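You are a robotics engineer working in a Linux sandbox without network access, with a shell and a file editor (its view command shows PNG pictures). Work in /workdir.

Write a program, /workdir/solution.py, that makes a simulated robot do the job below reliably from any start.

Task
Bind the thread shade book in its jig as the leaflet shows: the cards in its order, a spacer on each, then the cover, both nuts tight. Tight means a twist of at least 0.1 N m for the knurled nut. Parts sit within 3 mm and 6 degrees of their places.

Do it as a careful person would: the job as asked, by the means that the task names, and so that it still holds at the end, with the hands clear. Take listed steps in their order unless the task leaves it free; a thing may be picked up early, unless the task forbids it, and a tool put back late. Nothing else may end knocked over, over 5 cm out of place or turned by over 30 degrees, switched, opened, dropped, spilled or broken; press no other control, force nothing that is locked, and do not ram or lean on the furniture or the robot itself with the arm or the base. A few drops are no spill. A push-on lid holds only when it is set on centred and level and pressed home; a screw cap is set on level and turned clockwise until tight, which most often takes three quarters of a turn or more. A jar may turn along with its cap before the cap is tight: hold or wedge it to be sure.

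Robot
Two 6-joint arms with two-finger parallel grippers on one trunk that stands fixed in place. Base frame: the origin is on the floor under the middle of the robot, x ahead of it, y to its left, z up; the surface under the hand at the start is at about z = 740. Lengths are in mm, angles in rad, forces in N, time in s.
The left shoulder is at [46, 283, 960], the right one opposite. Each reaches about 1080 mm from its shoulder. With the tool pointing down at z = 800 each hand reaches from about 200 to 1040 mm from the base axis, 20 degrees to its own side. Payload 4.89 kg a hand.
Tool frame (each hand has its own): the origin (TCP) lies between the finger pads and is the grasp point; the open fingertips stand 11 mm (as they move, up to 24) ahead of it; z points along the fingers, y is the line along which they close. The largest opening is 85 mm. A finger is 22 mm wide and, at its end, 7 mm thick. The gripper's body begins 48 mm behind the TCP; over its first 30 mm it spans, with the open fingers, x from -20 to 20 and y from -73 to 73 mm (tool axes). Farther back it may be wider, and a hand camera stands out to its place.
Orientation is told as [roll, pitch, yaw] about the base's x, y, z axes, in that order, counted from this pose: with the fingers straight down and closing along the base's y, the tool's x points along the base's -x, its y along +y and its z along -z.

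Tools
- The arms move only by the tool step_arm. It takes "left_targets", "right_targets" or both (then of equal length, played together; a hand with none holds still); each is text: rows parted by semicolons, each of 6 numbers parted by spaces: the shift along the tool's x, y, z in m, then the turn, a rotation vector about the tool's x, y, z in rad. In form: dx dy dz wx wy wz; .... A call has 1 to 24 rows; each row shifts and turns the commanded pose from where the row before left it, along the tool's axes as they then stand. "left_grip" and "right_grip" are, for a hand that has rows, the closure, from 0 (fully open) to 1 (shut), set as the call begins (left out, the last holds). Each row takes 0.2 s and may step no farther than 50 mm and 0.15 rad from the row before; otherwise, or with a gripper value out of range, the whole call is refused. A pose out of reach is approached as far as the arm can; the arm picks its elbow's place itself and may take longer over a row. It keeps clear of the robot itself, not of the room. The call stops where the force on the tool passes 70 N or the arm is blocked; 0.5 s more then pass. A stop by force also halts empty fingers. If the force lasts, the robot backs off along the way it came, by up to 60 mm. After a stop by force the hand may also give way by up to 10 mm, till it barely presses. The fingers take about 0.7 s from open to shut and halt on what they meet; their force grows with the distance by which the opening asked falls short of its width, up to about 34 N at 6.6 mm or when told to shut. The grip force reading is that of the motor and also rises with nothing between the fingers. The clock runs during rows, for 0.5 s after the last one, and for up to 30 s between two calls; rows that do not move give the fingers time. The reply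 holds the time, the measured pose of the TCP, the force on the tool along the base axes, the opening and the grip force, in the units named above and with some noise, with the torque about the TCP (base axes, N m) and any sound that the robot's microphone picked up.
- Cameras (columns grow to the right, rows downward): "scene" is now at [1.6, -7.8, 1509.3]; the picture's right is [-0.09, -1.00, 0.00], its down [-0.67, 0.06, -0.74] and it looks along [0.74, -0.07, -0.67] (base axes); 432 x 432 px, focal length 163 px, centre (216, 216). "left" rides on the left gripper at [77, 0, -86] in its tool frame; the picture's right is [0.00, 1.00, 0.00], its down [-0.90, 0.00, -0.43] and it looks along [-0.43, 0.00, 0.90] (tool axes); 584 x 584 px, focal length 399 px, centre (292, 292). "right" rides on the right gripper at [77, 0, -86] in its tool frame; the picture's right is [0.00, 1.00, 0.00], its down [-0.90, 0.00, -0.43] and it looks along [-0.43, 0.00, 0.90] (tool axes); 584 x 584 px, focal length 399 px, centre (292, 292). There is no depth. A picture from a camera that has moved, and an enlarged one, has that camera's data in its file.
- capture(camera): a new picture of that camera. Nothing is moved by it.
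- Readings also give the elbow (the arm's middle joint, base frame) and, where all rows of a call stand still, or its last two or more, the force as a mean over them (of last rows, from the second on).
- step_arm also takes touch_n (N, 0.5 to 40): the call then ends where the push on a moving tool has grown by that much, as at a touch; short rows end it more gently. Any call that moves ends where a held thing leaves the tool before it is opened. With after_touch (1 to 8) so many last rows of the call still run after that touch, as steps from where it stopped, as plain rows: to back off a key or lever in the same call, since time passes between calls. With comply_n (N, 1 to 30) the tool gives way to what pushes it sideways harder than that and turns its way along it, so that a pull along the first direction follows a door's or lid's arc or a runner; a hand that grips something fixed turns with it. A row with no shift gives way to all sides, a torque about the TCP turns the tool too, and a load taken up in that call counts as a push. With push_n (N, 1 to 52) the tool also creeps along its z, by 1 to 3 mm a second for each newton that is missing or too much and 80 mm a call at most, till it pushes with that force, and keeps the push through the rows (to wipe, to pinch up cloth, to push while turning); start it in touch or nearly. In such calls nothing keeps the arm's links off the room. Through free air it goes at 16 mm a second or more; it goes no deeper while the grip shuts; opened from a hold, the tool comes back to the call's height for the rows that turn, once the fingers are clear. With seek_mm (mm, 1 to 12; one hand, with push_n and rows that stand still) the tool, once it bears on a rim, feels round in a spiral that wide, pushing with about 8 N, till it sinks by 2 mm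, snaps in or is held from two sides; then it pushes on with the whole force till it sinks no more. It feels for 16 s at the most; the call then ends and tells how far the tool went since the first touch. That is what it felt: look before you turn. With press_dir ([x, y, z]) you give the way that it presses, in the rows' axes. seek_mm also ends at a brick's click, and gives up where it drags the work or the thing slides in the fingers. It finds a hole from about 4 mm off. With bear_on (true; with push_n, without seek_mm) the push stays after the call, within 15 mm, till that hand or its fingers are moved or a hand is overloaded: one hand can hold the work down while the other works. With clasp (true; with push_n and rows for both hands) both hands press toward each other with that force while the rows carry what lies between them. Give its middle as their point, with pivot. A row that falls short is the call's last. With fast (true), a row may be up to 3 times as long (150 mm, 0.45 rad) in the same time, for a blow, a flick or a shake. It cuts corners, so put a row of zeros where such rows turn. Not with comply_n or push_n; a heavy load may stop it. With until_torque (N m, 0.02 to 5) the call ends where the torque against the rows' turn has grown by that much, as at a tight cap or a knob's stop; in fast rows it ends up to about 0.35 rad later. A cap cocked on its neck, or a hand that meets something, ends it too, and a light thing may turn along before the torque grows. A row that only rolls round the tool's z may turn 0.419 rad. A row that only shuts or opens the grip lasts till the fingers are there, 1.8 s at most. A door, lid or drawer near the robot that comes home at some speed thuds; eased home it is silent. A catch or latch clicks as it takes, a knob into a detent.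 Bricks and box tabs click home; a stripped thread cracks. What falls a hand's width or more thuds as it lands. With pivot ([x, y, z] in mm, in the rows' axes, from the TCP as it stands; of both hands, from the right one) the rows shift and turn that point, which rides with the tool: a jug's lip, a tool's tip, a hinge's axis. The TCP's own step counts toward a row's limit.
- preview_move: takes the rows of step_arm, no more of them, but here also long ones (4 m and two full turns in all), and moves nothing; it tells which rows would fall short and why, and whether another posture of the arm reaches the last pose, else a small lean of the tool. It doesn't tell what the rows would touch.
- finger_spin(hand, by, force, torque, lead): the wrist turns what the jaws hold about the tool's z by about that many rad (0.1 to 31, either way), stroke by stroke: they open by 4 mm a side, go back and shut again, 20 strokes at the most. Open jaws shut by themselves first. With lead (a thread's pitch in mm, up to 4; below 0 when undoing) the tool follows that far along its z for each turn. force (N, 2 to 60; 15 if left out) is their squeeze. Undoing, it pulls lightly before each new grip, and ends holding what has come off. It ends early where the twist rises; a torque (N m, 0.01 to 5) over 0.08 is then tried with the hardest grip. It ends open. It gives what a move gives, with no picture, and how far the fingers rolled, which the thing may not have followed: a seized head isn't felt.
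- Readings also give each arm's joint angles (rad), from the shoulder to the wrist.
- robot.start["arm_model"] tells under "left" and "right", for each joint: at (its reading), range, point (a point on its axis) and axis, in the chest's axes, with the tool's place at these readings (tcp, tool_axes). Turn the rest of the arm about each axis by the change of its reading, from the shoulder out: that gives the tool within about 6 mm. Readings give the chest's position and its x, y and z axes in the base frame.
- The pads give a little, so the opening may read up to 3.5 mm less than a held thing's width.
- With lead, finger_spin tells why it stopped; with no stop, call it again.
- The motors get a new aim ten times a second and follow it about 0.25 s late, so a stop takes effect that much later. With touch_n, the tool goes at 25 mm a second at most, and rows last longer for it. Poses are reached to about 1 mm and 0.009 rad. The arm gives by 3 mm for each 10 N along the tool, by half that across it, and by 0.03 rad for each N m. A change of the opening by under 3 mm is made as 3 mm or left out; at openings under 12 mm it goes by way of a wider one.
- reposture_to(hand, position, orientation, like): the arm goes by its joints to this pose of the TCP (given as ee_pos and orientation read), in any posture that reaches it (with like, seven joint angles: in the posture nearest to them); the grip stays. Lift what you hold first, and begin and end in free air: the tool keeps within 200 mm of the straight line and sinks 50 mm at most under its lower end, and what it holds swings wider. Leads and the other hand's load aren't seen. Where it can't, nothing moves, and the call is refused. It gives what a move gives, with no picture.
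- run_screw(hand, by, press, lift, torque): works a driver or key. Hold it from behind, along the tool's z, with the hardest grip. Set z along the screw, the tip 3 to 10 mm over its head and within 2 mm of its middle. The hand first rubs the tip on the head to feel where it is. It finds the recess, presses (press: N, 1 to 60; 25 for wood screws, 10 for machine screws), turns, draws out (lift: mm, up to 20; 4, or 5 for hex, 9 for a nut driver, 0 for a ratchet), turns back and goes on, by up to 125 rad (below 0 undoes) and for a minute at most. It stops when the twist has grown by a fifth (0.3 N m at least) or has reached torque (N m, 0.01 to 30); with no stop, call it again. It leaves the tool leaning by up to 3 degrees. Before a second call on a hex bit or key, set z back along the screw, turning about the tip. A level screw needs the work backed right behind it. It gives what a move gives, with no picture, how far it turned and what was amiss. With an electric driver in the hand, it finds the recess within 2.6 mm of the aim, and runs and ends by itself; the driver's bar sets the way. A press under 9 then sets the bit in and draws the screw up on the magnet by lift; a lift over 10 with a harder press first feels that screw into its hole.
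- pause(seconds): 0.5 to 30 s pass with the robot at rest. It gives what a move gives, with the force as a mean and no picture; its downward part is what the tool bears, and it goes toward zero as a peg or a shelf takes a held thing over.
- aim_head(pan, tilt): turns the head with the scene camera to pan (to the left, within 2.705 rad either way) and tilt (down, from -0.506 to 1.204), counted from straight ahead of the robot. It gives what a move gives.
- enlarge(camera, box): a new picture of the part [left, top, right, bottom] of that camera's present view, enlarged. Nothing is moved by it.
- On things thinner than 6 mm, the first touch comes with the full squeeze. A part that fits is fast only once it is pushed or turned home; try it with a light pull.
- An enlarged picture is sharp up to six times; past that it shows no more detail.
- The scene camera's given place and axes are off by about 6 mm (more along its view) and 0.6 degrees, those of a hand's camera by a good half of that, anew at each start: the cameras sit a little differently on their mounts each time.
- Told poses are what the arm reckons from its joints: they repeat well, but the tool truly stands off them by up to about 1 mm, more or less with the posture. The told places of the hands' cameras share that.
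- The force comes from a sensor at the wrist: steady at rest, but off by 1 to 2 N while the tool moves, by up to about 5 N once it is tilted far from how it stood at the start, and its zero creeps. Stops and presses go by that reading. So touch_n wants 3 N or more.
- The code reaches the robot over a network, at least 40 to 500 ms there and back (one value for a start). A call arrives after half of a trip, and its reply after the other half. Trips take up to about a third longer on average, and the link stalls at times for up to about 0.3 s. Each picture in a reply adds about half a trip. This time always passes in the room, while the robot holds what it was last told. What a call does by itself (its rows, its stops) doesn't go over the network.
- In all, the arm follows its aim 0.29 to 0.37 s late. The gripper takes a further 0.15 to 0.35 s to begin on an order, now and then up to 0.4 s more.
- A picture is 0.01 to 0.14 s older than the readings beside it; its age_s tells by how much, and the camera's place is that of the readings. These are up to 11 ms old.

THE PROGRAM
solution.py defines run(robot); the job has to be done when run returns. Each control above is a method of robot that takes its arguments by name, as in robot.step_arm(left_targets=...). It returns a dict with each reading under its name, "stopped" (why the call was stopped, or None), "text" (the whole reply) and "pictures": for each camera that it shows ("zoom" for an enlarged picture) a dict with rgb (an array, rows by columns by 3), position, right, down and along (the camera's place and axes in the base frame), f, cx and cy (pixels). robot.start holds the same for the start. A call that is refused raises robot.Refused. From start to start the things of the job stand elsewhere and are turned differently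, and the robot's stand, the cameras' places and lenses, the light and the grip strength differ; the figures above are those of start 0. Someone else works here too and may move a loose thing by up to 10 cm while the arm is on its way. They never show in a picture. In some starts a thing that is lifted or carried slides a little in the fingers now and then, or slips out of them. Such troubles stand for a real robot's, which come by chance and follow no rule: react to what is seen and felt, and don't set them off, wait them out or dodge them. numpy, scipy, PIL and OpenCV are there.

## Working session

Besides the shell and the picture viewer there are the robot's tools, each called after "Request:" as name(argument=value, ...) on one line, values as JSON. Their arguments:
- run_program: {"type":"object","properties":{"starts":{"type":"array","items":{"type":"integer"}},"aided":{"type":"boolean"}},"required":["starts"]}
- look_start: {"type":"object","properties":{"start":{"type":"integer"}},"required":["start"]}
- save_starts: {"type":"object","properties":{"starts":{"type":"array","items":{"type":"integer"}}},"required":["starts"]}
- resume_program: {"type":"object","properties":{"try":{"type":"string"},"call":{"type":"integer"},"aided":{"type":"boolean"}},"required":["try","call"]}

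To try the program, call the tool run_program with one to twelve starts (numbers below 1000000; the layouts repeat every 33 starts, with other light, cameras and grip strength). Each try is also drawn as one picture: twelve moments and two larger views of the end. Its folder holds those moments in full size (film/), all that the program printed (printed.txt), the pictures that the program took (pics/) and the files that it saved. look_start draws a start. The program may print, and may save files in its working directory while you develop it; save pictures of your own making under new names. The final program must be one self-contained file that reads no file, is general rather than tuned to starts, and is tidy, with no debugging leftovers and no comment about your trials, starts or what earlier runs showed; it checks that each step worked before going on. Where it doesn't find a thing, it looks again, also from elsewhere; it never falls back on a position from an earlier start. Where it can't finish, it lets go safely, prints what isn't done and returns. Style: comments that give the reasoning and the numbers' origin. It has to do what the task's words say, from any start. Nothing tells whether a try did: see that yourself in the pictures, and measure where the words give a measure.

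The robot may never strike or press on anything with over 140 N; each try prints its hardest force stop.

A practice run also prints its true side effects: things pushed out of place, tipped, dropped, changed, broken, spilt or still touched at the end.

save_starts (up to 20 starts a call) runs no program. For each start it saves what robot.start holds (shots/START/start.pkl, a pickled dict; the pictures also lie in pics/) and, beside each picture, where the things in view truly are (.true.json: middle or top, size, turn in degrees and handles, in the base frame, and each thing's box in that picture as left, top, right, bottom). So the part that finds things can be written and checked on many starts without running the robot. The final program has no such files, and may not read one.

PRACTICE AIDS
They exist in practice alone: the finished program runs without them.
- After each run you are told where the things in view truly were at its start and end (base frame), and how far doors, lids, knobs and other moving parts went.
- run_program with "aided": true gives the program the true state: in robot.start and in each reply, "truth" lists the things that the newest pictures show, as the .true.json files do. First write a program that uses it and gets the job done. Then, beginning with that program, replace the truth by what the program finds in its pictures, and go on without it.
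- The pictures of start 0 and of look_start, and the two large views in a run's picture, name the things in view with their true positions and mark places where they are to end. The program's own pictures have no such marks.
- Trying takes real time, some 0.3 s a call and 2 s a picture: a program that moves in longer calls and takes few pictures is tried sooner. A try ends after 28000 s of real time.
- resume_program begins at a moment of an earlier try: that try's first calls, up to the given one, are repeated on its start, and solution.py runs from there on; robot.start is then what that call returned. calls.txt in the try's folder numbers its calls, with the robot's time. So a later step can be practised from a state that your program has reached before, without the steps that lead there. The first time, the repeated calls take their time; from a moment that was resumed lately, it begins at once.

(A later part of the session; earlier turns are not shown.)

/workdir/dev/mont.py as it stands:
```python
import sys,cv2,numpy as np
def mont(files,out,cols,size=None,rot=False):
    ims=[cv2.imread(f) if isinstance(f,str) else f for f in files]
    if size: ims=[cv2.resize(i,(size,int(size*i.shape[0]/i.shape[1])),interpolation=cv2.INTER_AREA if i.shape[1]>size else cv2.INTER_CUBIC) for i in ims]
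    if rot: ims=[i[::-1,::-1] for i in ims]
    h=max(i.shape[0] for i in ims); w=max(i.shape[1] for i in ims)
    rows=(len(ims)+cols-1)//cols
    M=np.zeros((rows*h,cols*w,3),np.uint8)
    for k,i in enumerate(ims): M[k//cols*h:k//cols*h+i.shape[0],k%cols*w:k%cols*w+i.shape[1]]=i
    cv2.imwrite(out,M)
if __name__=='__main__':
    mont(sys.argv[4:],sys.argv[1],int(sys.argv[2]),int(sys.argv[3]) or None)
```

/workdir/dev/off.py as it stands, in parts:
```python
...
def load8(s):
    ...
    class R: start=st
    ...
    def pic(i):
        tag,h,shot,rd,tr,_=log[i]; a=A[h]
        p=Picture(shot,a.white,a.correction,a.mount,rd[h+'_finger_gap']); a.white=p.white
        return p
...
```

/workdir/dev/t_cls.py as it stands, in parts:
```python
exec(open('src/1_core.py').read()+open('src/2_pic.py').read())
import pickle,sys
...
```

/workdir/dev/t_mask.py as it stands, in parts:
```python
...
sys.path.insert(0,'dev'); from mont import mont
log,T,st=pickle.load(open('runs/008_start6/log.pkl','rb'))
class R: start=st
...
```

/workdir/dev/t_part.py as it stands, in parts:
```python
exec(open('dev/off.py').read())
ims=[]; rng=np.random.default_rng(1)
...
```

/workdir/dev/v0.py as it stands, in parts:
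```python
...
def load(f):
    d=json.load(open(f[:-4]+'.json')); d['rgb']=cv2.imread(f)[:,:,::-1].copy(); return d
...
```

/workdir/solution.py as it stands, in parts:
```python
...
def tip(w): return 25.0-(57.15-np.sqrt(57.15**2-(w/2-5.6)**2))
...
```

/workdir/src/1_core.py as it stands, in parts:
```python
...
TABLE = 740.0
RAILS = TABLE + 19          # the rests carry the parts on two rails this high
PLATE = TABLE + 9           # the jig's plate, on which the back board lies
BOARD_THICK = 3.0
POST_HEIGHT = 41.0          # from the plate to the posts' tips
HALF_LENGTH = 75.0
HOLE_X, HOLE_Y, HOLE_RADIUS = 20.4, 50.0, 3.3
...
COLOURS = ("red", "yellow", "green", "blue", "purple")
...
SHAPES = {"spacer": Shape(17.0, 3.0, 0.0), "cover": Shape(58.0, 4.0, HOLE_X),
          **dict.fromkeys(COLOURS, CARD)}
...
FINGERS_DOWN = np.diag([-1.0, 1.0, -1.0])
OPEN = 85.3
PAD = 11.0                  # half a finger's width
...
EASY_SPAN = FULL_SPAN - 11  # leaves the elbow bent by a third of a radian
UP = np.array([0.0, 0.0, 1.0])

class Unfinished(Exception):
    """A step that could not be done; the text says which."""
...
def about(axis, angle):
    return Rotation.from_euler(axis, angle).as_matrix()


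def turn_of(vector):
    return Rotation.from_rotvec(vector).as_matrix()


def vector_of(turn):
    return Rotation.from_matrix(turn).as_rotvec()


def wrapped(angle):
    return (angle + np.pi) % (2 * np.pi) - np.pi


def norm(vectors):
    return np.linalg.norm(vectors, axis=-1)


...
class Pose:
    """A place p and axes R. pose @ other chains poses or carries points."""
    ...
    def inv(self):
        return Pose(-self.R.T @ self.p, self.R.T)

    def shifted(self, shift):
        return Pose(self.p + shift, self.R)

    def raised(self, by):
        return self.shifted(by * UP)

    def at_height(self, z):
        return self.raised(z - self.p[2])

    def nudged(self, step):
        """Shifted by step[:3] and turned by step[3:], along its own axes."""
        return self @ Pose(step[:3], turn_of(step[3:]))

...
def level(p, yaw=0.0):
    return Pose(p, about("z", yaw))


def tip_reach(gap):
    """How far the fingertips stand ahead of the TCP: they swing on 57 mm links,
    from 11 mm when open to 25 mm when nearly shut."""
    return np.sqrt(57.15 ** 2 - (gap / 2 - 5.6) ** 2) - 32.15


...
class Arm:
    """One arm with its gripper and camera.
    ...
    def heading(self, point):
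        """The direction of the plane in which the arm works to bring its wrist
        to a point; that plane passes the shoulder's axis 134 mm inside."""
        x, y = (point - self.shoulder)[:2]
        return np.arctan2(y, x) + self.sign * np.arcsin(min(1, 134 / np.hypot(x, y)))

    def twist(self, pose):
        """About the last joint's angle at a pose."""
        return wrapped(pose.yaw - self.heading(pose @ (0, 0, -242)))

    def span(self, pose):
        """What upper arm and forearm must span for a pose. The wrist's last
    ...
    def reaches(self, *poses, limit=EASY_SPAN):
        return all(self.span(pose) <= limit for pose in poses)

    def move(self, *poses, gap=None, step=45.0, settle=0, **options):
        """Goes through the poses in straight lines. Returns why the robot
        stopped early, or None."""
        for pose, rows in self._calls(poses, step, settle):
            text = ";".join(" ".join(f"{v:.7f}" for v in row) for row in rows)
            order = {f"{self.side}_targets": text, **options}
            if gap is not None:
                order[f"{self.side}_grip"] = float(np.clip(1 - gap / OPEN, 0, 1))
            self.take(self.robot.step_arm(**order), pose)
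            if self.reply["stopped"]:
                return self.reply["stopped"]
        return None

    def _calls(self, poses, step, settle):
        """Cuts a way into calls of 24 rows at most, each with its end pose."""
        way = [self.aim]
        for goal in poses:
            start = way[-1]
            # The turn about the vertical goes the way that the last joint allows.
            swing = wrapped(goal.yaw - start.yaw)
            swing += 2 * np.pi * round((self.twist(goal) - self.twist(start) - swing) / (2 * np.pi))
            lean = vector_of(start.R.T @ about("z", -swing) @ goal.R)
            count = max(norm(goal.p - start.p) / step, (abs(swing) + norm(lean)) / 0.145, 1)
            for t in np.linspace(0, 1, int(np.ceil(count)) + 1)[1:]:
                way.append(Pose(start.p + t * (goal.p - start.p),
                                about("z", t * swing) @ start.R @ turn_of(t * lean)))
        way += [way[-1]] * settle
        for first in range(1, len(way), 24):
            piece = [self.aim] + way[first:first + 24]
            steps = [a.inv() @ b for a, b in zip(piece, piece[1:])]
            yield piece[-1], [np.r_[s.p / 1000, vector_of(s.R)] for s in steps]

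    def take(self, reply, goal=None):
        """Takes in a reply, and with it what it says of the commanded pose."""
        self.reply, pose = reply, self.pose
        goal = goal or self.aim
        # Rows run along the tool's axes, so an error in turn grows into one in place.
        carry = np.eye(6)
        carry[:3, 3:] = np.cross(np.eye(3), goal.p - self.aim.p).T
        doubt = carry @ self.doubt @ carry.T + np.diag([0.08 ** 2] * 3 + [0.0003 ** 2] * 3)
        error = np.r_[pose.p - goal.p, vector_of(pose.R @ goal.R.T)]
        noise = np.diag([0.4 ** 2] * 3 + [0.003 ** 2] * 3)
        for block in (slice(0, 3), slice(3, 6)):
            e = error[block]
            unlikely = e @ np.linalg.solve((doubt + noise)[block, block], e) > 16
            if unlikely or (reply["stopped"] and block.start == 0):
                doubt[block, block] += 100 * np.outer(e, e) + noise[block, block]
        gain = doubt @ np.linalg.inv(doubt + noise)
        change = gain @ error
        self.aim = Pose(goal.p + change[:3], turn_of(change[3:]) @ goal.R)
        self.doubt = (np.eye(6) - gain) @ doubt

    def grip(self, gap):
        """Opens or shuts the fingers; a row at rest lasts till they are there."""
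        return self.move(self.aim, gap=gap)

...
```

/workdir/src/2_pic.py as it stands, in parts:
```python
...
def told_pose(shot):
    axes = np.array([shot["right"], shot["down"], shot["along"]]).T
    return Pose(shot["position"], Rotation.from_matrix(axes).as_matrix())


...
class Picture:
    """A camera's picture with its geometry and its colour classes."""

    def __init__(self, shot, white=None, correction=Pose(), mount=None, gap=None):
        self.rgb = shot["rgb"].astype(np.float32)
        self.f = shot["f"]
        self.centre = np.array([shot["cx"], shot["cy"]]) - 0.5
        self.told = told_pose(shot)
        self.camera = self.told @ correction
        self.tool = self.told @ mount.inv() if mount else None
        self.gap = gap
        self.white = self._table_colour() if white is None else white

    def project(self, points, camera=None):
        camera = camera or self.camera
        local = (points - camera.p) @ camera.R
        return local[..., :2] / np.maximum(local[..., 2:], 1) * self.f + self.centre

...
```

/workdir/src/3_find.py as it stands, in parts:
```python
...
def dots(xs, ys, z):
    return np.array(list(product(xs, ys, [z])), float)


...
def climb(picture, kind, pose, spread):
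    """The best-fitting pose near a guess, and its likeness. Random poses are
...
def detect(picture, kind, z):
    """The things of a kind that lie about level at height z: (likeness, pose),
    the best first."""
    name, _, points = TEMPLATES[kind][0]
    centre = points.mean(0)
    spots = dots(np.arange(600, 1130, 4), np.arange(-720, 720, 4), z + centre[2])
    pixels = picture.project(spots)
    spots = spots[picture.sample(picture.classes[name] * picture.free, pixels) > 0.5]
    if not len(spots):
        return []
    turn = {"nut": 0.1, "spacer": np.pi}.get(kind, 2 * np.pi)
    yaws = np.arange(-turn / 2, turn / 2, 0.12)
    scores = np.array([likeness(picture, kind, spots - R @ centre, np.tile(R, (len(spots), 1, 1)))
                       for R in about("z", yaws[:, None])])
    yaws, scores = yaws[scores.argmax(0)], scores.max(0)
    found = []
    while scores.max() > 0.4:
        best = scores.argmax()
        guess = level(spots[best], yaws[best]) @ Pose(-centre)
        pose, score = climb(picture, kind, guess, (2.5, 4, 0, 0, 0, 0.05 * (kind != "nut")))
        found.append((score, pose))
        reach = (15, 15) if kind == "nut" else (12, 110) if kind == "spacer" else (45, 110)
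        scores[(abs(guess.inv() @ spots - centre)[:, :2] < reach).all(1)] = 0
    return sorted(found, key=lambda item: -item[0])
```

```bash
cd /workdir; python3 - <<'E'
s=open('src/1_core.py').read()
a=s.index('    def grip(self, gap):')
s=s[:a]+'''    def travel(self, goal, clear=CLEAR, **options):
        """Goes to a pose by way of a height at which the TCP clears the work."""
        start = self.aim
        over = [pose.at_height(clear) for pose in (start, goal) if pose.p[2] < clear - 1]
        return self.move(*over, goal, settle=1, **options)

    def place(self, goal, within=0.35):
        """Goes to a nearby pose, and corrects till the reading agrees."""
        aim = goal
        for _ in range(4):
            stopped = self.move(aim, step=15, settle=1)
            miss = np.r_[goal.p - self.pose.p, vector_of(goal.R @ self.pose.R.T)]
            if stopped or (norm(miss[:2]) < within and norm(miss[3:]) < within / HOLE_Y):
                break
            aim = Pose(self.aim.p + miss[:3], turn_of(miss[3:]) @ self.aim.R)
        return stopped

    def grip(self, gap):
        """Opens or shuts the fingers; a row at rest lasts till they are there."""
        return self.move(self.aim, gap=gap)

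    def aimed_at(self, point, distance, axes):
        """The tool pose with these axes whose camera faces a point."""
        return Pose(point - axes @ (self.mount @ (0, 0, distance)), axes)

    def view_of(self, point, distance):
        """A pose from which the camera looks down on a point, slanting forward
        no more than the reach needs. The camera is tilted by 0.44 on the hand."""
        for slant in np.arange(0, 0.9, 0.1):
            pose = self.aimed_at(point, distance, about("y", -slant) @ crosswise(self.sign, 0.44))
            if self.reaches(pose):
                break
        return pose

    def park(self):
        self.travel(Pose((620, 520 * self.sign, 1000), crosswise(self.sign, 0.44)), gap=OPEN)

    def picture(self):
        shot = self.robot.capture(camera=self.side)["pictures"][self.side]
        picture = Picture(shot, self.white, self.correction, self.pose, self.gap)
        self.white = picture.white
        return picture


'''
s=s.replace('''def tip_reach(gap):''','''def crosswise(side, lean):
    """Tool axes that close along x and lean over to +y (side 1) or -y (side
    -1), with the camera on the high side."""
    return about("x", -side * lean) @ about("z", side * np.pi / 2) @ FINGERS_DOWN


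def tip_reach(gap):''')
s=s.replace("UP = np.array","CLEAR = 850.0               # a TCP at this height passes 30 mm over the posts\nUP = np.array")
open('src/1_core.py','w').write(s)
s=open('src/2_pic.py').read()
s=s.replace("correction=Pose(), mount=None, gap=None):","correction=Pose(), tool=None, gap=None):").replace('''        self.told = told_pose(shot)
        self.camera = self.told @ correction
        self.tool = self.told @ mount.inv() if mount else None
        self.gap = gap
''','''        self.camera = told_pose(shot) @ correction
        self.tool, self.gap = tool, gap
''')
open('src/2_pic.py','w').write(s)
s=open('src/3_find.py').read()
s=s.replace('''        pose, score = climb(picture, kind, guess, (2.5, 4, 0, 0, 0, 0.05 * (kind != "nut")))
''','''        pose, score = climb(picture, kind, guess, (3, 3, 0, 0, 0, 0) if kind == "nut" else (3, 4, 6, 0, 0, 0.05))
''')
open('src/3_find.py','w').write(s)
s=open('dev/off.py').read()
s=s.replace("a.correction,a.mount,rd","a.correction,told_pose(shot)@a.mount.inv(),rd")
open('dev/off.py','w').write(s)
E
cat > src/6_job.py <<'E'
# ---- The job ----------------------------------------------------------------

# Survey points. A view from 430 mm covers 370 mm in y beside the fingers, so
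# with a stride of 200 each 150 mm part shows whole in one of them.
STATIONS = {"left": (260, 440, 620), "right": (-130, -340, -550)}
LEANS = np.radians([0, 10, 20, 28, 35])
HOVER = 60.0                # from this high over its grasp the camera sees a part whole
ROUGH = np.array([3, 3, 3, 0.03, 0.03, 0.04])       # doubt of a part's place in the survey
SLIDE = np.array([0.7, 4, 2.5, 0.08, 0.04, 0.015])  # doubt of a part's place in the fingers
FINGER_ROOM = 14.0          # a 7 mm finger, opened by 4 mm, and 3 mm to spare


def grasp_on(kind, side, lean, depth):
    """The tool's pose in a part's frame: across its width, with the pads' low
    corners at a depth under it. It grips 10 mm off the middle, away from the
    camera, so that both holes stay in view and the pads pass between the rails."""
    axes = crosswise(side, lean)
    tips = np.array([0, 10 * side, PAD * np.sin(lean) - depth])
    return Pose(tips - axes[:, 2] * tip_reach(SHAPES[kind].width), axes)


def hook_on(kind, lean):
    """The tool's pose in a part's frame with both fingertips 3 mm behind its
    far edge, leaning forward, and their opening. They stand between a card
    rest's rails (at 50 mm) or outside the spacer rest's (at 32 mm)."""
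    width, thick, _ = SHAPES[kind]
    gap = OPEN if kind == "spacer" else 56.0
    axes = about("y", -lean) @ FINGERS_DOWN
    corner = np.array([width / 2 + 3 + (4 + thick) * np.tan(lean), 0, -4])
    return Pose(corner - axes @ (PAD, 0, tip_reach(gap)), axes), gap


def pad_corners(gap):
    return dots((-PAD, PAD), (-gap / 2, gap / 2), tip_reach(gap))


def resting(pose):
    """A measured pose, made exact where it agrees with lying on the rails or
    the table."""
    for z in (RAILS, TABLE):
        if abs(pose.p[2] - z) < 2.5 and pose.tilt < 0.06:
            return level(pose.p, pose.yaw).at_height(z)
    return pose


class Binder:
    """Does the job, and keeps what has been seen and done so far."""

    def __init__(self, robot):
        self.robot = robot
        self.arms = [Arm(robot, "left"), Arm(robot, "right")]
        self.working = None     # the one arm that isn't parked
        self.jig = {}           # the jig's pose as each arm reckons it
        self.places = {}        # for each kind, the poses of the loose things
        self.height = BOARD_THICK   # of the stack, over the plate

    def use(self, arm):
        """Only one arm at a time is over the work."""
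        if self.working not in (None, arm):
            self.working.park()
        self.working = arm

    # -- Looking --

    def views(self):
        """Pictures from all survey points, the working arm's first."""
        for arm in sorted(self.arms, key=lambda arm: arm is not self.working):
            self.use(arm)
            for y in STATIONS[arm.side]:
                arm.travel(arm.view_of(np.array([860, y, TABLE]), 430), gap=OPEN)
                yield arm.picture()

    def find_jig(self):
        for picture in self.views():
            for score, pose in detect(picture, "jig", PLATE):
                if score > 0.75:
                    # Board and plate look alike after half a turn; the posts don't.
                    both = [measure(picture, "jig", pose @ level((0, 0, 0), turn), ROUGH, 0) for turn in (0, np.pi)]
                    pose = max(both, key=lambda result: result.share).pose
                    return level(pose.p, pose.yaw).at_height(PLATE)
        raise Unfinished("the jig was not found")

    def calibrate(self, arm, jig):
        """Finds the camera's true place on the hand, which is told only to
        several mm, and the jig's pose. Views that differ by a roll of the hand
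        tell the two apart; the last view is taken in the working posture."""
        self.use(arm)
        poses = []
        for roll in (-1, 0, 1):
            for slant in np.arange(0, 0.8, 0.05):
                axes = (about("z", arm.heading(jig.p)) @ about("y", -slant) @ FINGERS_DOWN
                        @ about("z", roll * arm.sign * np.pi / 2))
                pose = Pose(jig.p - 125 * axes[:, 2], axes)
                if arm.reaches(pose):
                    break
            poses.append(pose)
        seat = jig @ Pose((HOLE_X, 0, POST_HEIGHT + 25))
        grasps = [seat @ grasp_on("spacer", arm.sign, lean, 0) for lean in LEANS]
        poses.append(next((pose for pose in grasps if arm.reaches(pose)), poses[0]))
        pictures = []
        for pose in poses:
            arm.travel(pose, gap=OPEN)
            pictures.append(arm.picture())

        # The colours give a first estimate, near enough for the edges to take over.
        doubt = np.r_[10, 10, 0.4, 0.002, 0.002, 0.05, 4, 4, 6, 0.01, 0.01, 0.01]
        corners = dots((-29, 29), (-HALF_LENGTH, HALF_LENGTH), BOARD_THICK)
        shown = [picture.project(climb(picture, "jig", jig, (8, 8, 5, 0, 0, 0.03))[0] @ corners)
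                 for picture in pictures]

        def cost(steps):
            pose, change = jig.nudged((steps * doubt)[:6]), (steps * doubt)[6:]
            misses = [picture.project(pose @ corners, picture.camera.nudged(change)) - pixels
                      for picture, pixels in zip(pictures, shown)]
            return np.r_[np.ravel(misses) / 3, steps]

        start = least_squares(cost, np.zeros(12), loss="soft_l1").x
        result = fit(pictures, "jig", jig, doubt, start, reach=4)
        if result.share < 0.7:
            return False
        arm.correction = arm.correction @ result.correction
        pictures[-1].camera = pictures[-1].camera @ result.correction
        pose = fit(pictures[-1:], "jig", result.pose, np.array([1, 1, 0.3, 0.001, 0.001, 0.01]), reach=1.5).pose
        self.jig[arm] = level(pose.p, pose.yaw)
        return True

    def survey(self, kinds):
        """Finds the loose things of these kinds anew."""
        found = {kind: [] for kind in kinds}
        for picture in self.views():
            for kind in kinds:
                for score, pose in detect(picture, kind, TABLE if kind == "nut" else RAILS - 5):
                    if score > 0.7:
                        found[kind].append((score, picture, pose))
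        for kind, sightings in found.items():
            self.places[kind] = []
            for score, picture, pose in sorted(sightings, key=lambda item: -item[0]):
                if kind != "nut":
                    pose, share, _ = measure(picture, kind, pose, ROUGH * (1, 1, 3, 1, 1, 1), 2)
                if all(norm((pose.p - other.p)[:2]) > 15 for other in self.places[kind]):
                    self.places[kind].append(pose if kind == "nut" else resting(pose))

    def next_place(self, kind):
        if not self.places.get(kind):
            self.survey([kind])
        if not self.places[kind]:
            raise Unfinished(f"no {kind} was found")
        return min(self.places[kind], key=lambda pose: pose.p[0]) if kind == "spacer" else self.places[kind][0]

    def confirm(self, arm, kind, place, hover, gap):
        """Measures a part from over it. None if it isn't there any more."""
        self.use(arm)
        arm.travel(hover, gap=gap)
        found = measure(arm.picture(), kind, place, ROUGH, 6)
        if found.share < 0.7:
            self.places[kind] = []
            return None
        pose = resting(found.pose)
        self.places[kind] = [pose if other is place else other for other in self.places[kind]]
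        return pose

    # -- Cards, spacers and cover --

    def seat(self, arm, kind):
        """Where the next part belongs."""
        return self.jig[arm] @ Pose((HOLE_X - SHAPES[kind].hole_x, 0, self.height))

    def arms_for(self, place):
        """Both arms, the one on the place's side of the jig first."""
        return sorted(self.arms, key=lambda arm: arm.sign * (self.jig[arm].p[1] - place.p[1]))

    def plan(self, kind, place, leans=LEANS):
        """The arm and the most upright grasp that reach both part and jig."""
        for arm, lean in product(self.arms_for(place), leans):
            grasp = grasp_on(kind, arm.sign, lean, 4)
            pick, put = place @ grasp, self.seat(arm, kind) @ grasp
            if arm.reaches(pick, pick.raised(HOVER), put, put.raised(HOVER)):
                return arm, grasp
        return None

    def draw_nearer(self, kind, place, by):
        """Slides a part along its rails toward the robot, after any part that
        would leave no room for a finger."""
        for other_kind in SHAPES:
            for other in self.places.get(other_kind, []):
                x, y, _ = place.inv() @ other.p
                room = -x - (SHAPES[kind].width + SHAPES[other_kind].width) / 2
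                if other is not place and x < 0 and abs(y) < 100 and room - by < FINGER_ROOM - 1:
                    return self.draw_nearer(other_kind, other, by + FINGER_ROOM - room)
        arm = self.arms_for(place)[0]
        for lean in np.radians([15, 20, 25, 30, 35]):
            hook, gap = hook_on(kind, lean)
            if arm.reaches(place @ hook, (place @ hook).raised(HOVER)):
                break
        place = self.confirm(arm, kind, place, (place @ hook).raised(HOVER), gap)
        if place is None:
            return
        if not arm.move(place @ hook, step=15, touch_n=6):
            arm.move(place @ Pose((-by - 3, 0, 0)) @ hook, step=15, touch_n=10)
            arm.move(arm.aim.shifted(3 * place.R[:, 0]))
        drawn = resting(arm.pose @ hook.inv())
        self.places[kind] = [drawn if other is place else other for other in self.places[kind]]
        arm.move(arm.aim.raised(HOVER))

    def pick(self, kind):
        """Takes the next part of a kind. Returns the arm and the part's pose
        in its tool frame, or None if only a step toward that was done."""
        place = self.next_place(kind)
        if not self.plan(kind, place):
            by = next((by for by in range(5, 160, 5) if self.plan(kind, place @ Pose((4 - by, 0, 0)))), None)
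            if by is None:
                raise Unfinished(f"the {kind} is out of reach")
            self.draw_nearer(kind, place, by)
            return None
        arm, grasp = self.plan(kind, place)
        width = SHAPES[kind].width
        seen = self.confirm(arm, kind, place, (place @ grasp).raised(HOVER), width + 8)
        if seen is None or not arm.reaches(seen @ grasp, limit=EASY_SPAN + 4):
            return None
        arm.move((seen @ grasp).raised(12))
        if not arm.move(seen @ grasp, step=6, touch_n=6):
            arm.grip(0)
            if abs(arm.gap - width) < 3.5:
                self.places[kind].remove(seen)
                hold = arm.pose.inv() @ seen
                return arm, hold.shifted((0, -hold.p[1], 0))    # the fingers centre it
            arm.grip(width + 8)
        arm.move(arm.aim.raised(HOVER))
        return None

    def thread(self, arm, kind, hold):
        """Brings the held part's holes over the posts and lowers it to just
        over its seat. False if the part is lost or won't go on."""
        seat, width = self.seat(arm, kind), SHAPES[kind].width
        tips = self.jig[arm].p[2] + POST_HEIGHT
        above = seat.at_height(tips + 14) @ hold.inv()
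        if arm.travel(above, clear=above.p[2], step=30):
            return False
        for _ in range(4):
            found = measure(arm.picture(), kind, arm.pose @ hold, SLIDE)
            hold = arm.pose.inv() @ found.pose
            if arm.gap < width - 4 or arm.place(seat.at_height(tips + 3) @ hold.inv()):
                return False
            # The pads stop short of the layer below, or of the threads beside a spacer.
            depth = -(hold.inv() @ pad_corners(width))[:, 2].min()
            drop = max(depth + (3 if kind == "spacer" else 1), 1.5)
            arm.move(arm.aim.raised(seat.p[2] + drop - tips - 3), step=5, touch_n=5)
            # A hole that missed its post has stayed up on the tip.
            found = measure(arm.picture(), kind, arm.pose @ hold, SLIDE)
            hold = arm.pose.inv() @ found.pose
            holes = found.pose @ dots([SHAPES[kind].hole_x], (-HOLE_Y, HOLE_Y), 0)
            if (holes[:, 2] < tips - 4).all():
                return True
            if arm.move(arm.aim.raised(tips + 12 - holes[:, 2].min()), step=10):
                return False
        return False

    def seated(self, arm, kind):
        seat = self.seat(arm, kind)
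        found = measure(arm.picture(), kind, seat, np.array([0.7, 0.7, 1, 0.01, 0.02, 0.01]), 3)
        off = seat.inv() @ found.pose
        return found.share > 0.6 and norm(off.p) < 3 and norm(vector_of(off.R)) < 0.06

    def add(self, kind):
        """Puts the next part on the stack."""
        for _ in range(14):
            taken = self.pick(kind)
            if taken is None:
                continue
            arm, hold = taken
            threaded = self.thread(arm, kind, hold)
            arm.grip(SHAPES[kind].width + 8)
            arm.move(arm.aim.raised(12), step=12)
            arm.travel(arm.aim.at_height(CLEAR), gap=OPEN)
            if threaded and self.seated(arm, kind):
                self.height += SHAPES[kind].thick
                return
            self.places[kind] = []
        raise Unfinished(f"the {kind} could not be put on the posts")

    def bind(self):
        for arm in self.arms:
            arm.park()
        jig = self.find_jig()
        for arm in self.arms:
            if not (self.calibrate(arm, jig) or self.calibrate(arm, jig)):
                raise Unfinished(f"the {arm.side} camera could not be calibrated on the jig")
        self.survey([*SHAPES, "nut"])
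        for colour in COLOURS:
            self.add(colour)
            self.add("spacer")
        self.add("cover")


def run(robot):
    binder = Binder(robot)
    try:
        binder.bind()
    except Unfinished as reason:
        print(f"Not done: {reason}.")
    for arm in binder.arms:
        arm.park()
E
cat > dev/trace.py <<'E'


# ======== development tracing (not part of the final program) ========
import pickle as _pk
_LOG=open('trace.txt','w'); _PICS=[]; _CLOCK=[0]; _N=[0]
np.set_printoptions(precision=1,suppress=True,linewidth=250)
def _s(v):
    if isinstance(v,Pose): return f"<{v.p[0]:.1f},{v.p[1]:.1f},{v.p[2]:.1f} y{v.yaw:.3f} t{v.tilt:.3f}>"
    if isinstance(v,Fit): return f"{_s(v.pose)} sh {v.share:.2f}"
    if isinstance(v,Arm): return v.side[0].upper()
    if isinstance(v,Picture): return f"pic{getattr(v,'n','')}"
    if isinstance(v,(tuple,list)): return '('+','.join(_s(x) for x in v)+')'
    if isinstance(v,dict): return '{'+' '.join(f'{_s(k)}:{_s(x)}' for k,x in v.items())+'}'
    if isinstance(v,(float,np.floating)): return f"{v:.2f}"
    return str(v)
def _log(*a): print(f"[{_N[0]} {_CLOCK[0]:.0f}]",*[_s(x) for x in a],file=_LOG,flush=True)
def _wrap(cls,name):
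    f=getattr(cls,name)
    def g(self,*a,**k):
        _log('>',name,*a); r=f(self,*a,**k); _log('<',name,r,*([self.places] if name=='survey' else [self.jig,a[0].correction.p] if name=='calibrate' else [])); return r
    setattr(cls,name,g)
for _n in [n for n,f in vars(Binder).items() if callable(f) and n not in('__init__','use','views','seat','arms_for','plan','next_place','bind','post')]: _wrap(Binder,_n)
_measure=measure
def measure(picture,kind,guess,doubt,*a,**k):
    r=_measure(picture,kind,guess,doubt,*a,**k); d=guess.inv()@r.pose
    _log('  measure',picture,kind,r,'d',d.p,np.round(vector_of(d.R)*1e3))
    if hasattr(picture,'fits'): picture.fits.append((kind,(guess.p,guess.R),np.array(doubt),(r.pose.p,r.pose.R),r.share))
    return r
_picture=Arm.picture
def _pic(self):
    p=_picture(self); p.n=_N[0]; p.fits=[]
    _PICS.append(dict(n=p.n,side=self.side,f=p.f,c=p.centre,cam=(p.camera.p,p.camera.R),tool=(p.tool.p,p.tool.R),gap=p.gap,white=p.white,fits=p.fits)); return p
Arm.picture=_pic
class _Robot:
    def __init__(s,r): s.r=r; s.start=r.start; s.Refused=r.Refused
    def __getattr__(s,n):
        f=getattr(s.r,n)
        def g(**k):
            _N[0]+=1; r=f(**k); _CLOCK[0]=r.get('clock',_CLOCK[0])
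            h=k.get('hand') or ('left' if 'left_targets' in k else 'right')
            if n not in('capture','enlarge','aim_head'):
                if r['stopped'] or n!='step_arm' or 'touch_n' in k or 'push_n' in k or 'sound' in r['text'] or k.get(h+'_grip')==1:
                    _log('  ',n,h[0],r[h+'_ee_pos'],'F',r[h+'_force'],'gap',r[h+'_finger_gap'],'STOP '+r['stopped'][:170] if r['stopped'] else '',*[l[:150] for l in r['text'].split('\n') if 'sound' in l or 'heard' in l])
                if n!='step_arm' or 'push_n' in k: _log('      ',{a:b for a,b in k.items() if 'targets' not in a},[l[:400] for l in r['text'].split('\n') if not l.startswith(('left_','right_','clock','chest','head'))])
            return r
        return g
_run=run
def run(robot):
    try: _run(_Robot(robot))
    finally: _pk.dump(_PICS,open('pics.pkl','wb')); _log('end')
E
cat > dev/build.sh <<'E'
cd /workdir; if [ "$1" = final ]; then cat src/*.py > solution.py; else cat src/*.py dev/trace.py $1 > solution.py; fi; python3 -m py_compile solution.py && wc -l solution.py
E
sh dev/build.sh
```

```text
978 solution.py
```

Request:
run_program(starts=[6])

```text
start 6: the program ran to its end; ended at 34 s after 17 calls; force stops 0; side effects: none; picture: runs/009_start6/film.png
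truly, at the start (base frame, mm): red shade card middle [849.0, -102.0, 761.0], turned -88.0 degrees; spine spacer middle [683.0, -350.0, 760.0], turned -76.0 degrees; yellow shade card middle [938.0, 325.0, 761.0], turned -93.0 degrees; spine spacer middle [731.0, -338.0, 760.0], turned -76.0 degrees; green shade card middle [754.0, -104.0, 761.0], turned -88.0 degrees; spine spacer middle [780.0, -327.0, 760.0], turned -76.0 degrees; blue shade card middle [748.0, 336.0, 761.0], turned -93.0 degrees; spine spacer middle [828.0, -315.0, 760.0], turned -76.0 degrees; purple shade card middle [944.0, -99.0, 761.0], turned -88.0 degrees; spine spacer middle [877.0, -303.0, 760.0], turned -76.0 degrees; stitched cover middle [843.0, 330.0, 761.0], turned -93.0 degrees; knurled nut middle [740.0, 213.0, 746.0], turned -93.0 degrees; spacer rest middle [780.0, -327.0, 749.0], turned -76.0 degrees; left card rest middle [843.0, 330.0, 749.0], turned -93.0 degrees; back board middle [811.0, 80.0, 770.0], turned -90.0 degrees; right card rest middle [849.0, -102.0, 749.0], turned -88.0 degrees
truly, at the end (base frame, mm): red shade card middle [849.0, -102.0, 761.0], turned -88.0 degrees; spine spacer middle [683.0, -350.0, 760.0], turned -76.0 degrees; yellow shade card middle [938.0, 325.0, 761.0], turned -93.0 degrees; spine spacer middle [731.0, -338.0, 760.0], turned -76.0 degrees; green shade card middle [754.0, -104.0, 761.0], turned -88.0 degrees; spine spacer middle [780.0, -327.0, 760.0], turned -76.0 degrees; blue shade card middle [748.0, 336.0, 761.0], turned -93.0 degrees; spine spacer middle [828.0, -315.0, 760.0], turned -76.0 degrees; purple shade card middle [944.0, -99.0, 761.0], turned -88.0 degrees; spine spacer middle [877.0, -303.0, 760.0], turned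 -76.0 degrees; stitched cover middle [843.0, 330.0, 761.0], turned -93.0 degrees; spacer rest middle [780.0, -327.0, 749.0], turned -76.0 degrees
Not done: the jig was not found.
```

```bash
cd /workdir; cat runs/009_start6/trace.txt | cut -c1-200; ls runs/009_start6/pics; python3 dev/mont.py /tmp/m.png 3 400 $(ls runs/009_start6/pics/*.png | tail -6)
```

```text
[2 8] > find_jig
[10 23]    step_arm r (686.70,-629.10,983.80) F (0.00,1.30,0.90) gap 85.10 STOP stopped in row 9 (right hand): the arm was blocked (forearm on something outside); the commanded pose is now the measure
[12 25]    step_arm r (713.10,-615.00,988.60) F (0.50,0.00,0.20) gap 85.10 STOP stopped in row 3 (right hand): the arm was blocked (forearm on something outside); the commanded pose is now the measure
[17 34] end
000_left.json
000_left.png
000_right.json
000_right.png
000_scene.json
000_scene.png
005_left.json
005_left.png
008_left.json
008_left.png
010_left.json
010_left.png
014_right.json
014_right.png
016_right.json
016_right.png
019_right.json
019_right.png
```

View /tmp/m.png

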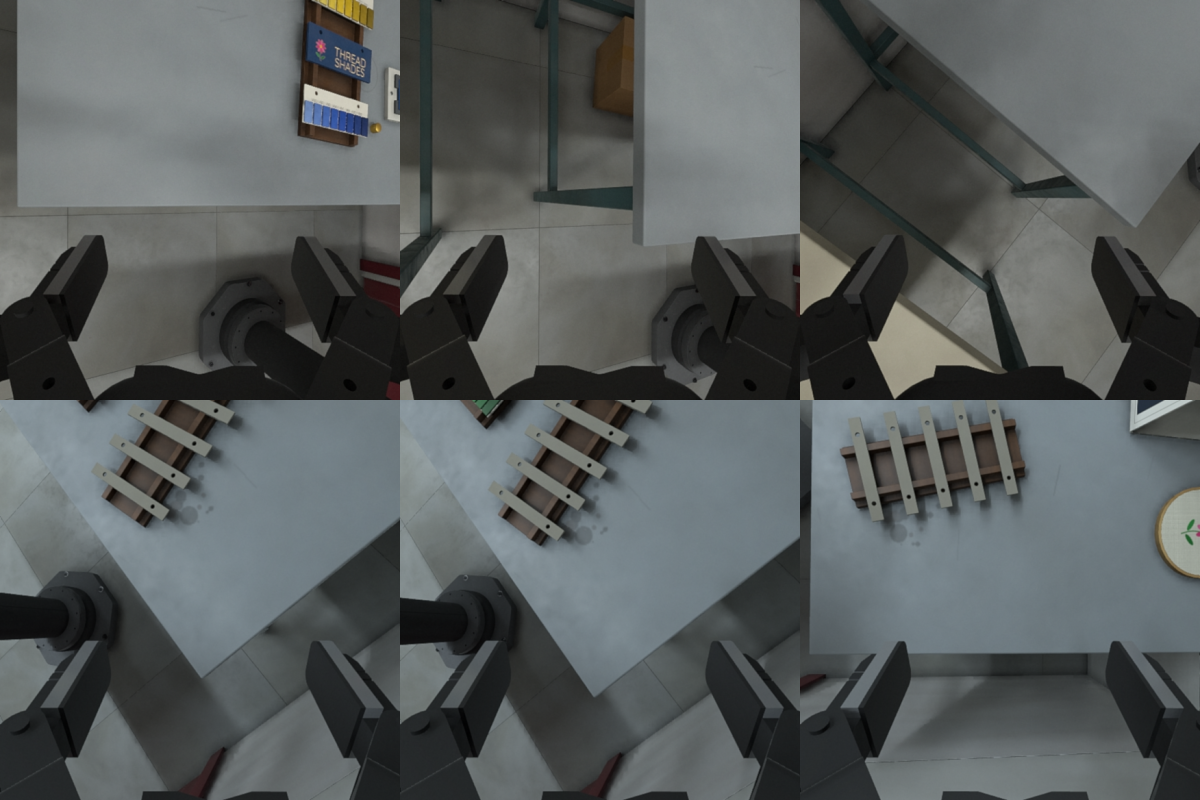

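```bash
cd /workdir; cut -c1-260 runs/009_start6/calls.txt | head -12; python3 - <<'E'
exec(open('dev/off.py').read())
for d in pickle.load(open('runs/009_start6/pics.pkl','rb')): print(d['n'],d['tool'][0],Pose(*d['tool']).yaw,d['tool'][1][:,2])
st=pickle.load(open('runs/008_start6/log.pkl','rb'))[2]
class R: start=st
a=Arm(R,'left'); print(a.shoulder,a.pose.p)
for y in (260,440,620): P=a.view_of(np.array([860,y,TABLE]),430); print(P.p,P.yaw,P.R[:,2],a.span(P),a.twist(P))
E
```

```text
1 3.8 s step_arm
2 7.5 s step_arm
3 11.2 s step_arm
4 11.3 s capture
5 14.1 s step_arm
6 14.1 s capture
7 17.0 s step_arm
8 17.1 s capture
9 21.1 s step_arm
10 23.3 s step_arm
11 23.4 s capture
12 25.4 s step_arm
4 [579.1 681.3 967. ] -3.139793441226078 [ 0.42 -0.39 -0.82]
6 [628.5 923.4 916.6] -3.14073054048274 [ 0.42 -0.39 -0.82]
8 [771.1 905.  968.2] 2.242301941658694 [ 0.18 -0.41 -0.9 ]
11 [ 686.7 -629.1  983.8] -2.2547784864693536 [ 0.13  0.55 -0.82]
13 [ 713.1 -615.   988.6] -2.2443019971682965 [ 0.12  0.55 -0.82]
15 [ 853.5 -564.6 1062.7] -1.557952500089206 [ 0.08  0.43 -0.9 ]
[ 60.  419.8 960.1] [ 699.5  249.2 1020. ]
[ 859.83  290.49 1058.71] 1.5707963267948963 [ 0.   -0.43 -0.9 ] 761.4836967972165 1.4353407940685639
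[ 859.83  470.49 1058.71] 1.5707963267948963 [ 0.   -0.43 -0.9 ] 779.7160975695562 1.2155861131967578
[ 828.01  650.49 1057.1 ] 1.5707963267948963 [ 0.09 -0.43 -0.9 ] 782.0271535733116 0.985496012500068
```

```bash
cd /workdir; python3 - <<'E'
s=open('src/1_core.py').read()
s=s.replace('''        self.reply, pose = reply, self.pose
        goal = goal or self.aim
''','''        self.reply = reply
        pose, goal = self.pose, goal or self.aim
''')
open('src/1_core.py','w').write(s)
E
sh dev/build.sh
```

```text
978 solution.py
```

Request:
run_program(starts=[6])

```text
start 6: the program crashed; ended at 44 s after 22 calls; force stops 0; side effects: none; picture: runs/010_start6/film.png
truly, at the start (base frame, mm): red shade card middle [849.0, -102.0, 761.0], turned -88.0 degrees; spine spacer middle [683.0, -350.0, 760.0], turned -76.0 degrees; yellow shade card middle [938.0, 325.0, 761.0], turned -93.0 degrees; spine spacer middle [731.0, -338.0, 760.0], turned -76.0 degrees; green shade card middle [754.0, -104.0, 761.0], turned -88.0 degrees; spine spacer middle [780.0, -327.0, 760.0], turned -76.0 degrees; blue shade card middle [748.0, 336.0, 761.0], turned -93.0 degrees; spine spacer middle [828.0, -315.0, 760.0], turned -76.0 degrees; purple shade card middle [944.0, -99.0, 761.0], turned -88.0 degrees; spine spacer middle [877.0, -303.0, 760.0], turned -76.0 degrees; stitched cover middle [843.0, 330.0, 761.0], turned -93.0 degrees; knurled nut middle [740.0, 213.0, 746.0], turned -93.0 degrees; spacer rest middle [780.0, -327.0, 749.0], turned -76.0 degrees; left card rest middle [843.0, 330.0, 749.0], turned -93.0 degrees; back board middle [811.0, 80.0, 770.0], turned -90.0 degrees; right card rest middle [849.0, -102.0, 749.0], turned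 -88.0 degrees
truly, at the end (base frame, mm): red shade card middle [849.0, -102.0, 761.0], turned -88.0 degrees; yellow shade card middle [938.0, 325.0, 761.0], turned -93.0 degrees; green shade card middle [754.0, -104.0, 761.0], turned -88.0 degrees; blue shade card middle [748.0, 336.0, 761.0], turned -93.0 degrees; purple shade card middle [944.0, -99.0, 761.0], turned -88.0 degrees; stitched cover middle [843.0, 330.0, 761.0], turned -93.0 degrees; knurled nut middle [892.0, 88.0, 746.0], turned -180.0 degrees; knurled nut middle [740.0, 213.0, 746.0], turned -93.0 degrees; back board middle [811.0, 80.0, 770.0], turned -90.0 degrees; right card rest middle [849.0, -102.0, 749.0], turned -88.0 degrees; left card rest middle [843.0, 330.0, 749.0], turned -93.0 degrees; shade book leaflet middle [1191.0, -51.0, 873.0], turned -92.0 degrees
Traceback (most recent call last):
  File "solution.py", line 977, in run
    try: _run(_Robot(robot))
         ~~~~^^^^^^^^^^^^^^^
  File "solution.py", line 924, in run
    binder.bind()
    ~~~~~~~~~~~^^
  File "solution.py", line 912, in bind
    if not (self.calibrate(arm, jig) or self.calibrate(arm, jig)):
            ~~~~~~~~~~~~~~^^^^^^^^^^
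  File "solution.py", line 948, in g
    _log('>',name,*a); r=f(self,*a,**k); _log('<',name,r,*([self.places] if name=='survey' else [self.jig,a[0].correction.p] if name=='calibrate' else [])); return r
                         ~^^^^^^^^^^^^^
  File "solution.py", line 728, in calibrate
    arm.travel(pose, gap=OPEN)
    ~~~~~~~~~~^^^^^^^^^^^^^^^^
  File "solution.py", line 249, in travel
    return self.move(*over, goal, settle=1, **options)
           ~~~~~~~~~^^^^^^^^^^^^^^^^^^^^^^^^^^^^^^^^^^
  File "solution.py", line 201, in move
    self.take(self.robot.step_arm(**order), pose)
              ~~~~~~~~~~~~~~~~~~~^^^^^^^^^
  File "solution.py", line 967, in g
    _N[0]+=1; r=f(**k); _CLOCK[0]=r.get('clock',_CLOCK[0])
                ~^^^^^
Refused: row 1 steps farther than a row can; nothing moved
```

```bash
cd /workdir; python3 - <<'E'
s=open('src/1_core.py').read()
a=s.index('    def move(self'); b=s.index('    def take(self')
s=s[:a]+'''    def move(self, *poses, gap=None, step=45.0, settle=0, **options):
        """Goes through the poses in straight lines, and rests for some rows.
        Returns why the robot stopped early, or None."""
        if gap is not None:
            options[f"{self.side}_grip"] = float(np.clip(1 - gap / OPEN, 0, 1))
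        goals = [*poses, *poses[-1:] * settle]
        while goals:
            way = self._way(goals, step)
            way, goals = way[:25], way[25:]     # a call has 24 rows at most
            steps = [a.inv() @ b for a, b in zip(way, way[1:])]
            rows = ";".join(" ".join(f"{v:.7f}" for v in (*s.p / 1000, *vector_of(s.R))) for s in steps)
            self.take(self.robot.step_arm(**{f"{self.side}_targets": rows}, **options), way[-1])
            if self.reply["stopped"]:
                return self.reply["stopped"]
        return None

    def _way(self, goals, step):
        """The poses from the present aim through the goals, a row apart."""
        way = [self.aim]
        for goal in goals:
            start = way[-1]
            # The turn about the vertical goes the way that the last joint allows.
            swing = wrapped(goal.yaw - start.yaw)
            swing += 2 * np.pi * round((self.twist(goal) - self.twist(start) - swing) / (2 * np.pi))
            lean = vector_of(start.R.T @ about("z", -swing) @ goal.R)
            count = max(norm(goal.p - start.p) / step, (abs(swing) + norm(lean)) / 0.145, 1)
            for t in np.linspace(0, 1, int(np.ceil(count - 0.01)) + 1)[1:]:
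                way.append(Pose(start.p + t * (goal.p - start.p),
                                about("z", t * swing) @ start.R @ turn_of(t * lean)))
        return way

'''+s[b:]
open('src/1_core.py','w').write(s)
E
sh dev/build.sh
```

```text
977 solution.py
```

Request:
run_program(starts=[6])

```text
start 6: the program ran to its end; ended at 331 s after 218 calls; force stops 0; side effects: none; picture: runs/011_start6/film.png
truly, at the start (base frame, mm): red shade card middle [849.0, -102.0, 761.0], turned -88.0 degrees; spine spacer middle [683.0, -350.0, 760.0], turned -76.0 degrees; yellow shade card middle [938.0, 325.0, 761.0], turned -93.0 degrees; spine spacer middle [731.0, -338.0, 760.0], turned -76.0 degrees; green shade card middle [754.0, -104.0, 761.0], turned -88.0 degrees; spine spacer middle [780.0, -327.0, 760.0], turned -76.0 degrees; blue shade card middle [748.0, 336.0, 761.0], turned -93.0 degrees; spine spacer middle [828.0, -315.0, 760.0], turned -76.0 degrees; purple shade card middle [944.0, -99.0, 761.0], turned -88.0 degrees; spine spacer middle [877.0, -303.0, 760.0], turned -76.0 degrees; stitched cover middle [843.0, 330.0, 761.0], turned -93.0 degrees; knurled nut middle [740.0, 213.0, 746.0], turned -93.0 degrees; spacer rest middle [780.0, -327.0, 749.0], turned -76.0 degrees; left card rest middle [843.0, 330.0, 749.0], turned -93.0 degrees; back board middle [811.0, 80.0, 770.0], turned -90.0 degrees; right card rest middle [849.0, -102.0, 749.0], turned -88.0 degrees
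truly, at the end (base frame, mm): spine spacer middle [683.0, -350.0, 760.0], turned -76.0 degrees; spine spacer middle [832.0, 78.0, 782.0], turned -90.0 degrees; blue shade card middle [812.0, 79.0, 770.0], turned -90.0 degrees; purple shade card middle [944.0, -99.0, 761.0], turned -88.0 degrees; stitched cover middle [843.0, 330.0, 761.0], turned -93.0 degrees; spacer rest middle [780.0, -327.0, 749.0], turned -76.0 degrees; left card rest middle [843.0, 330.0, 749.0], turned -93.0 degrees
Not done: no spacer was found.
```

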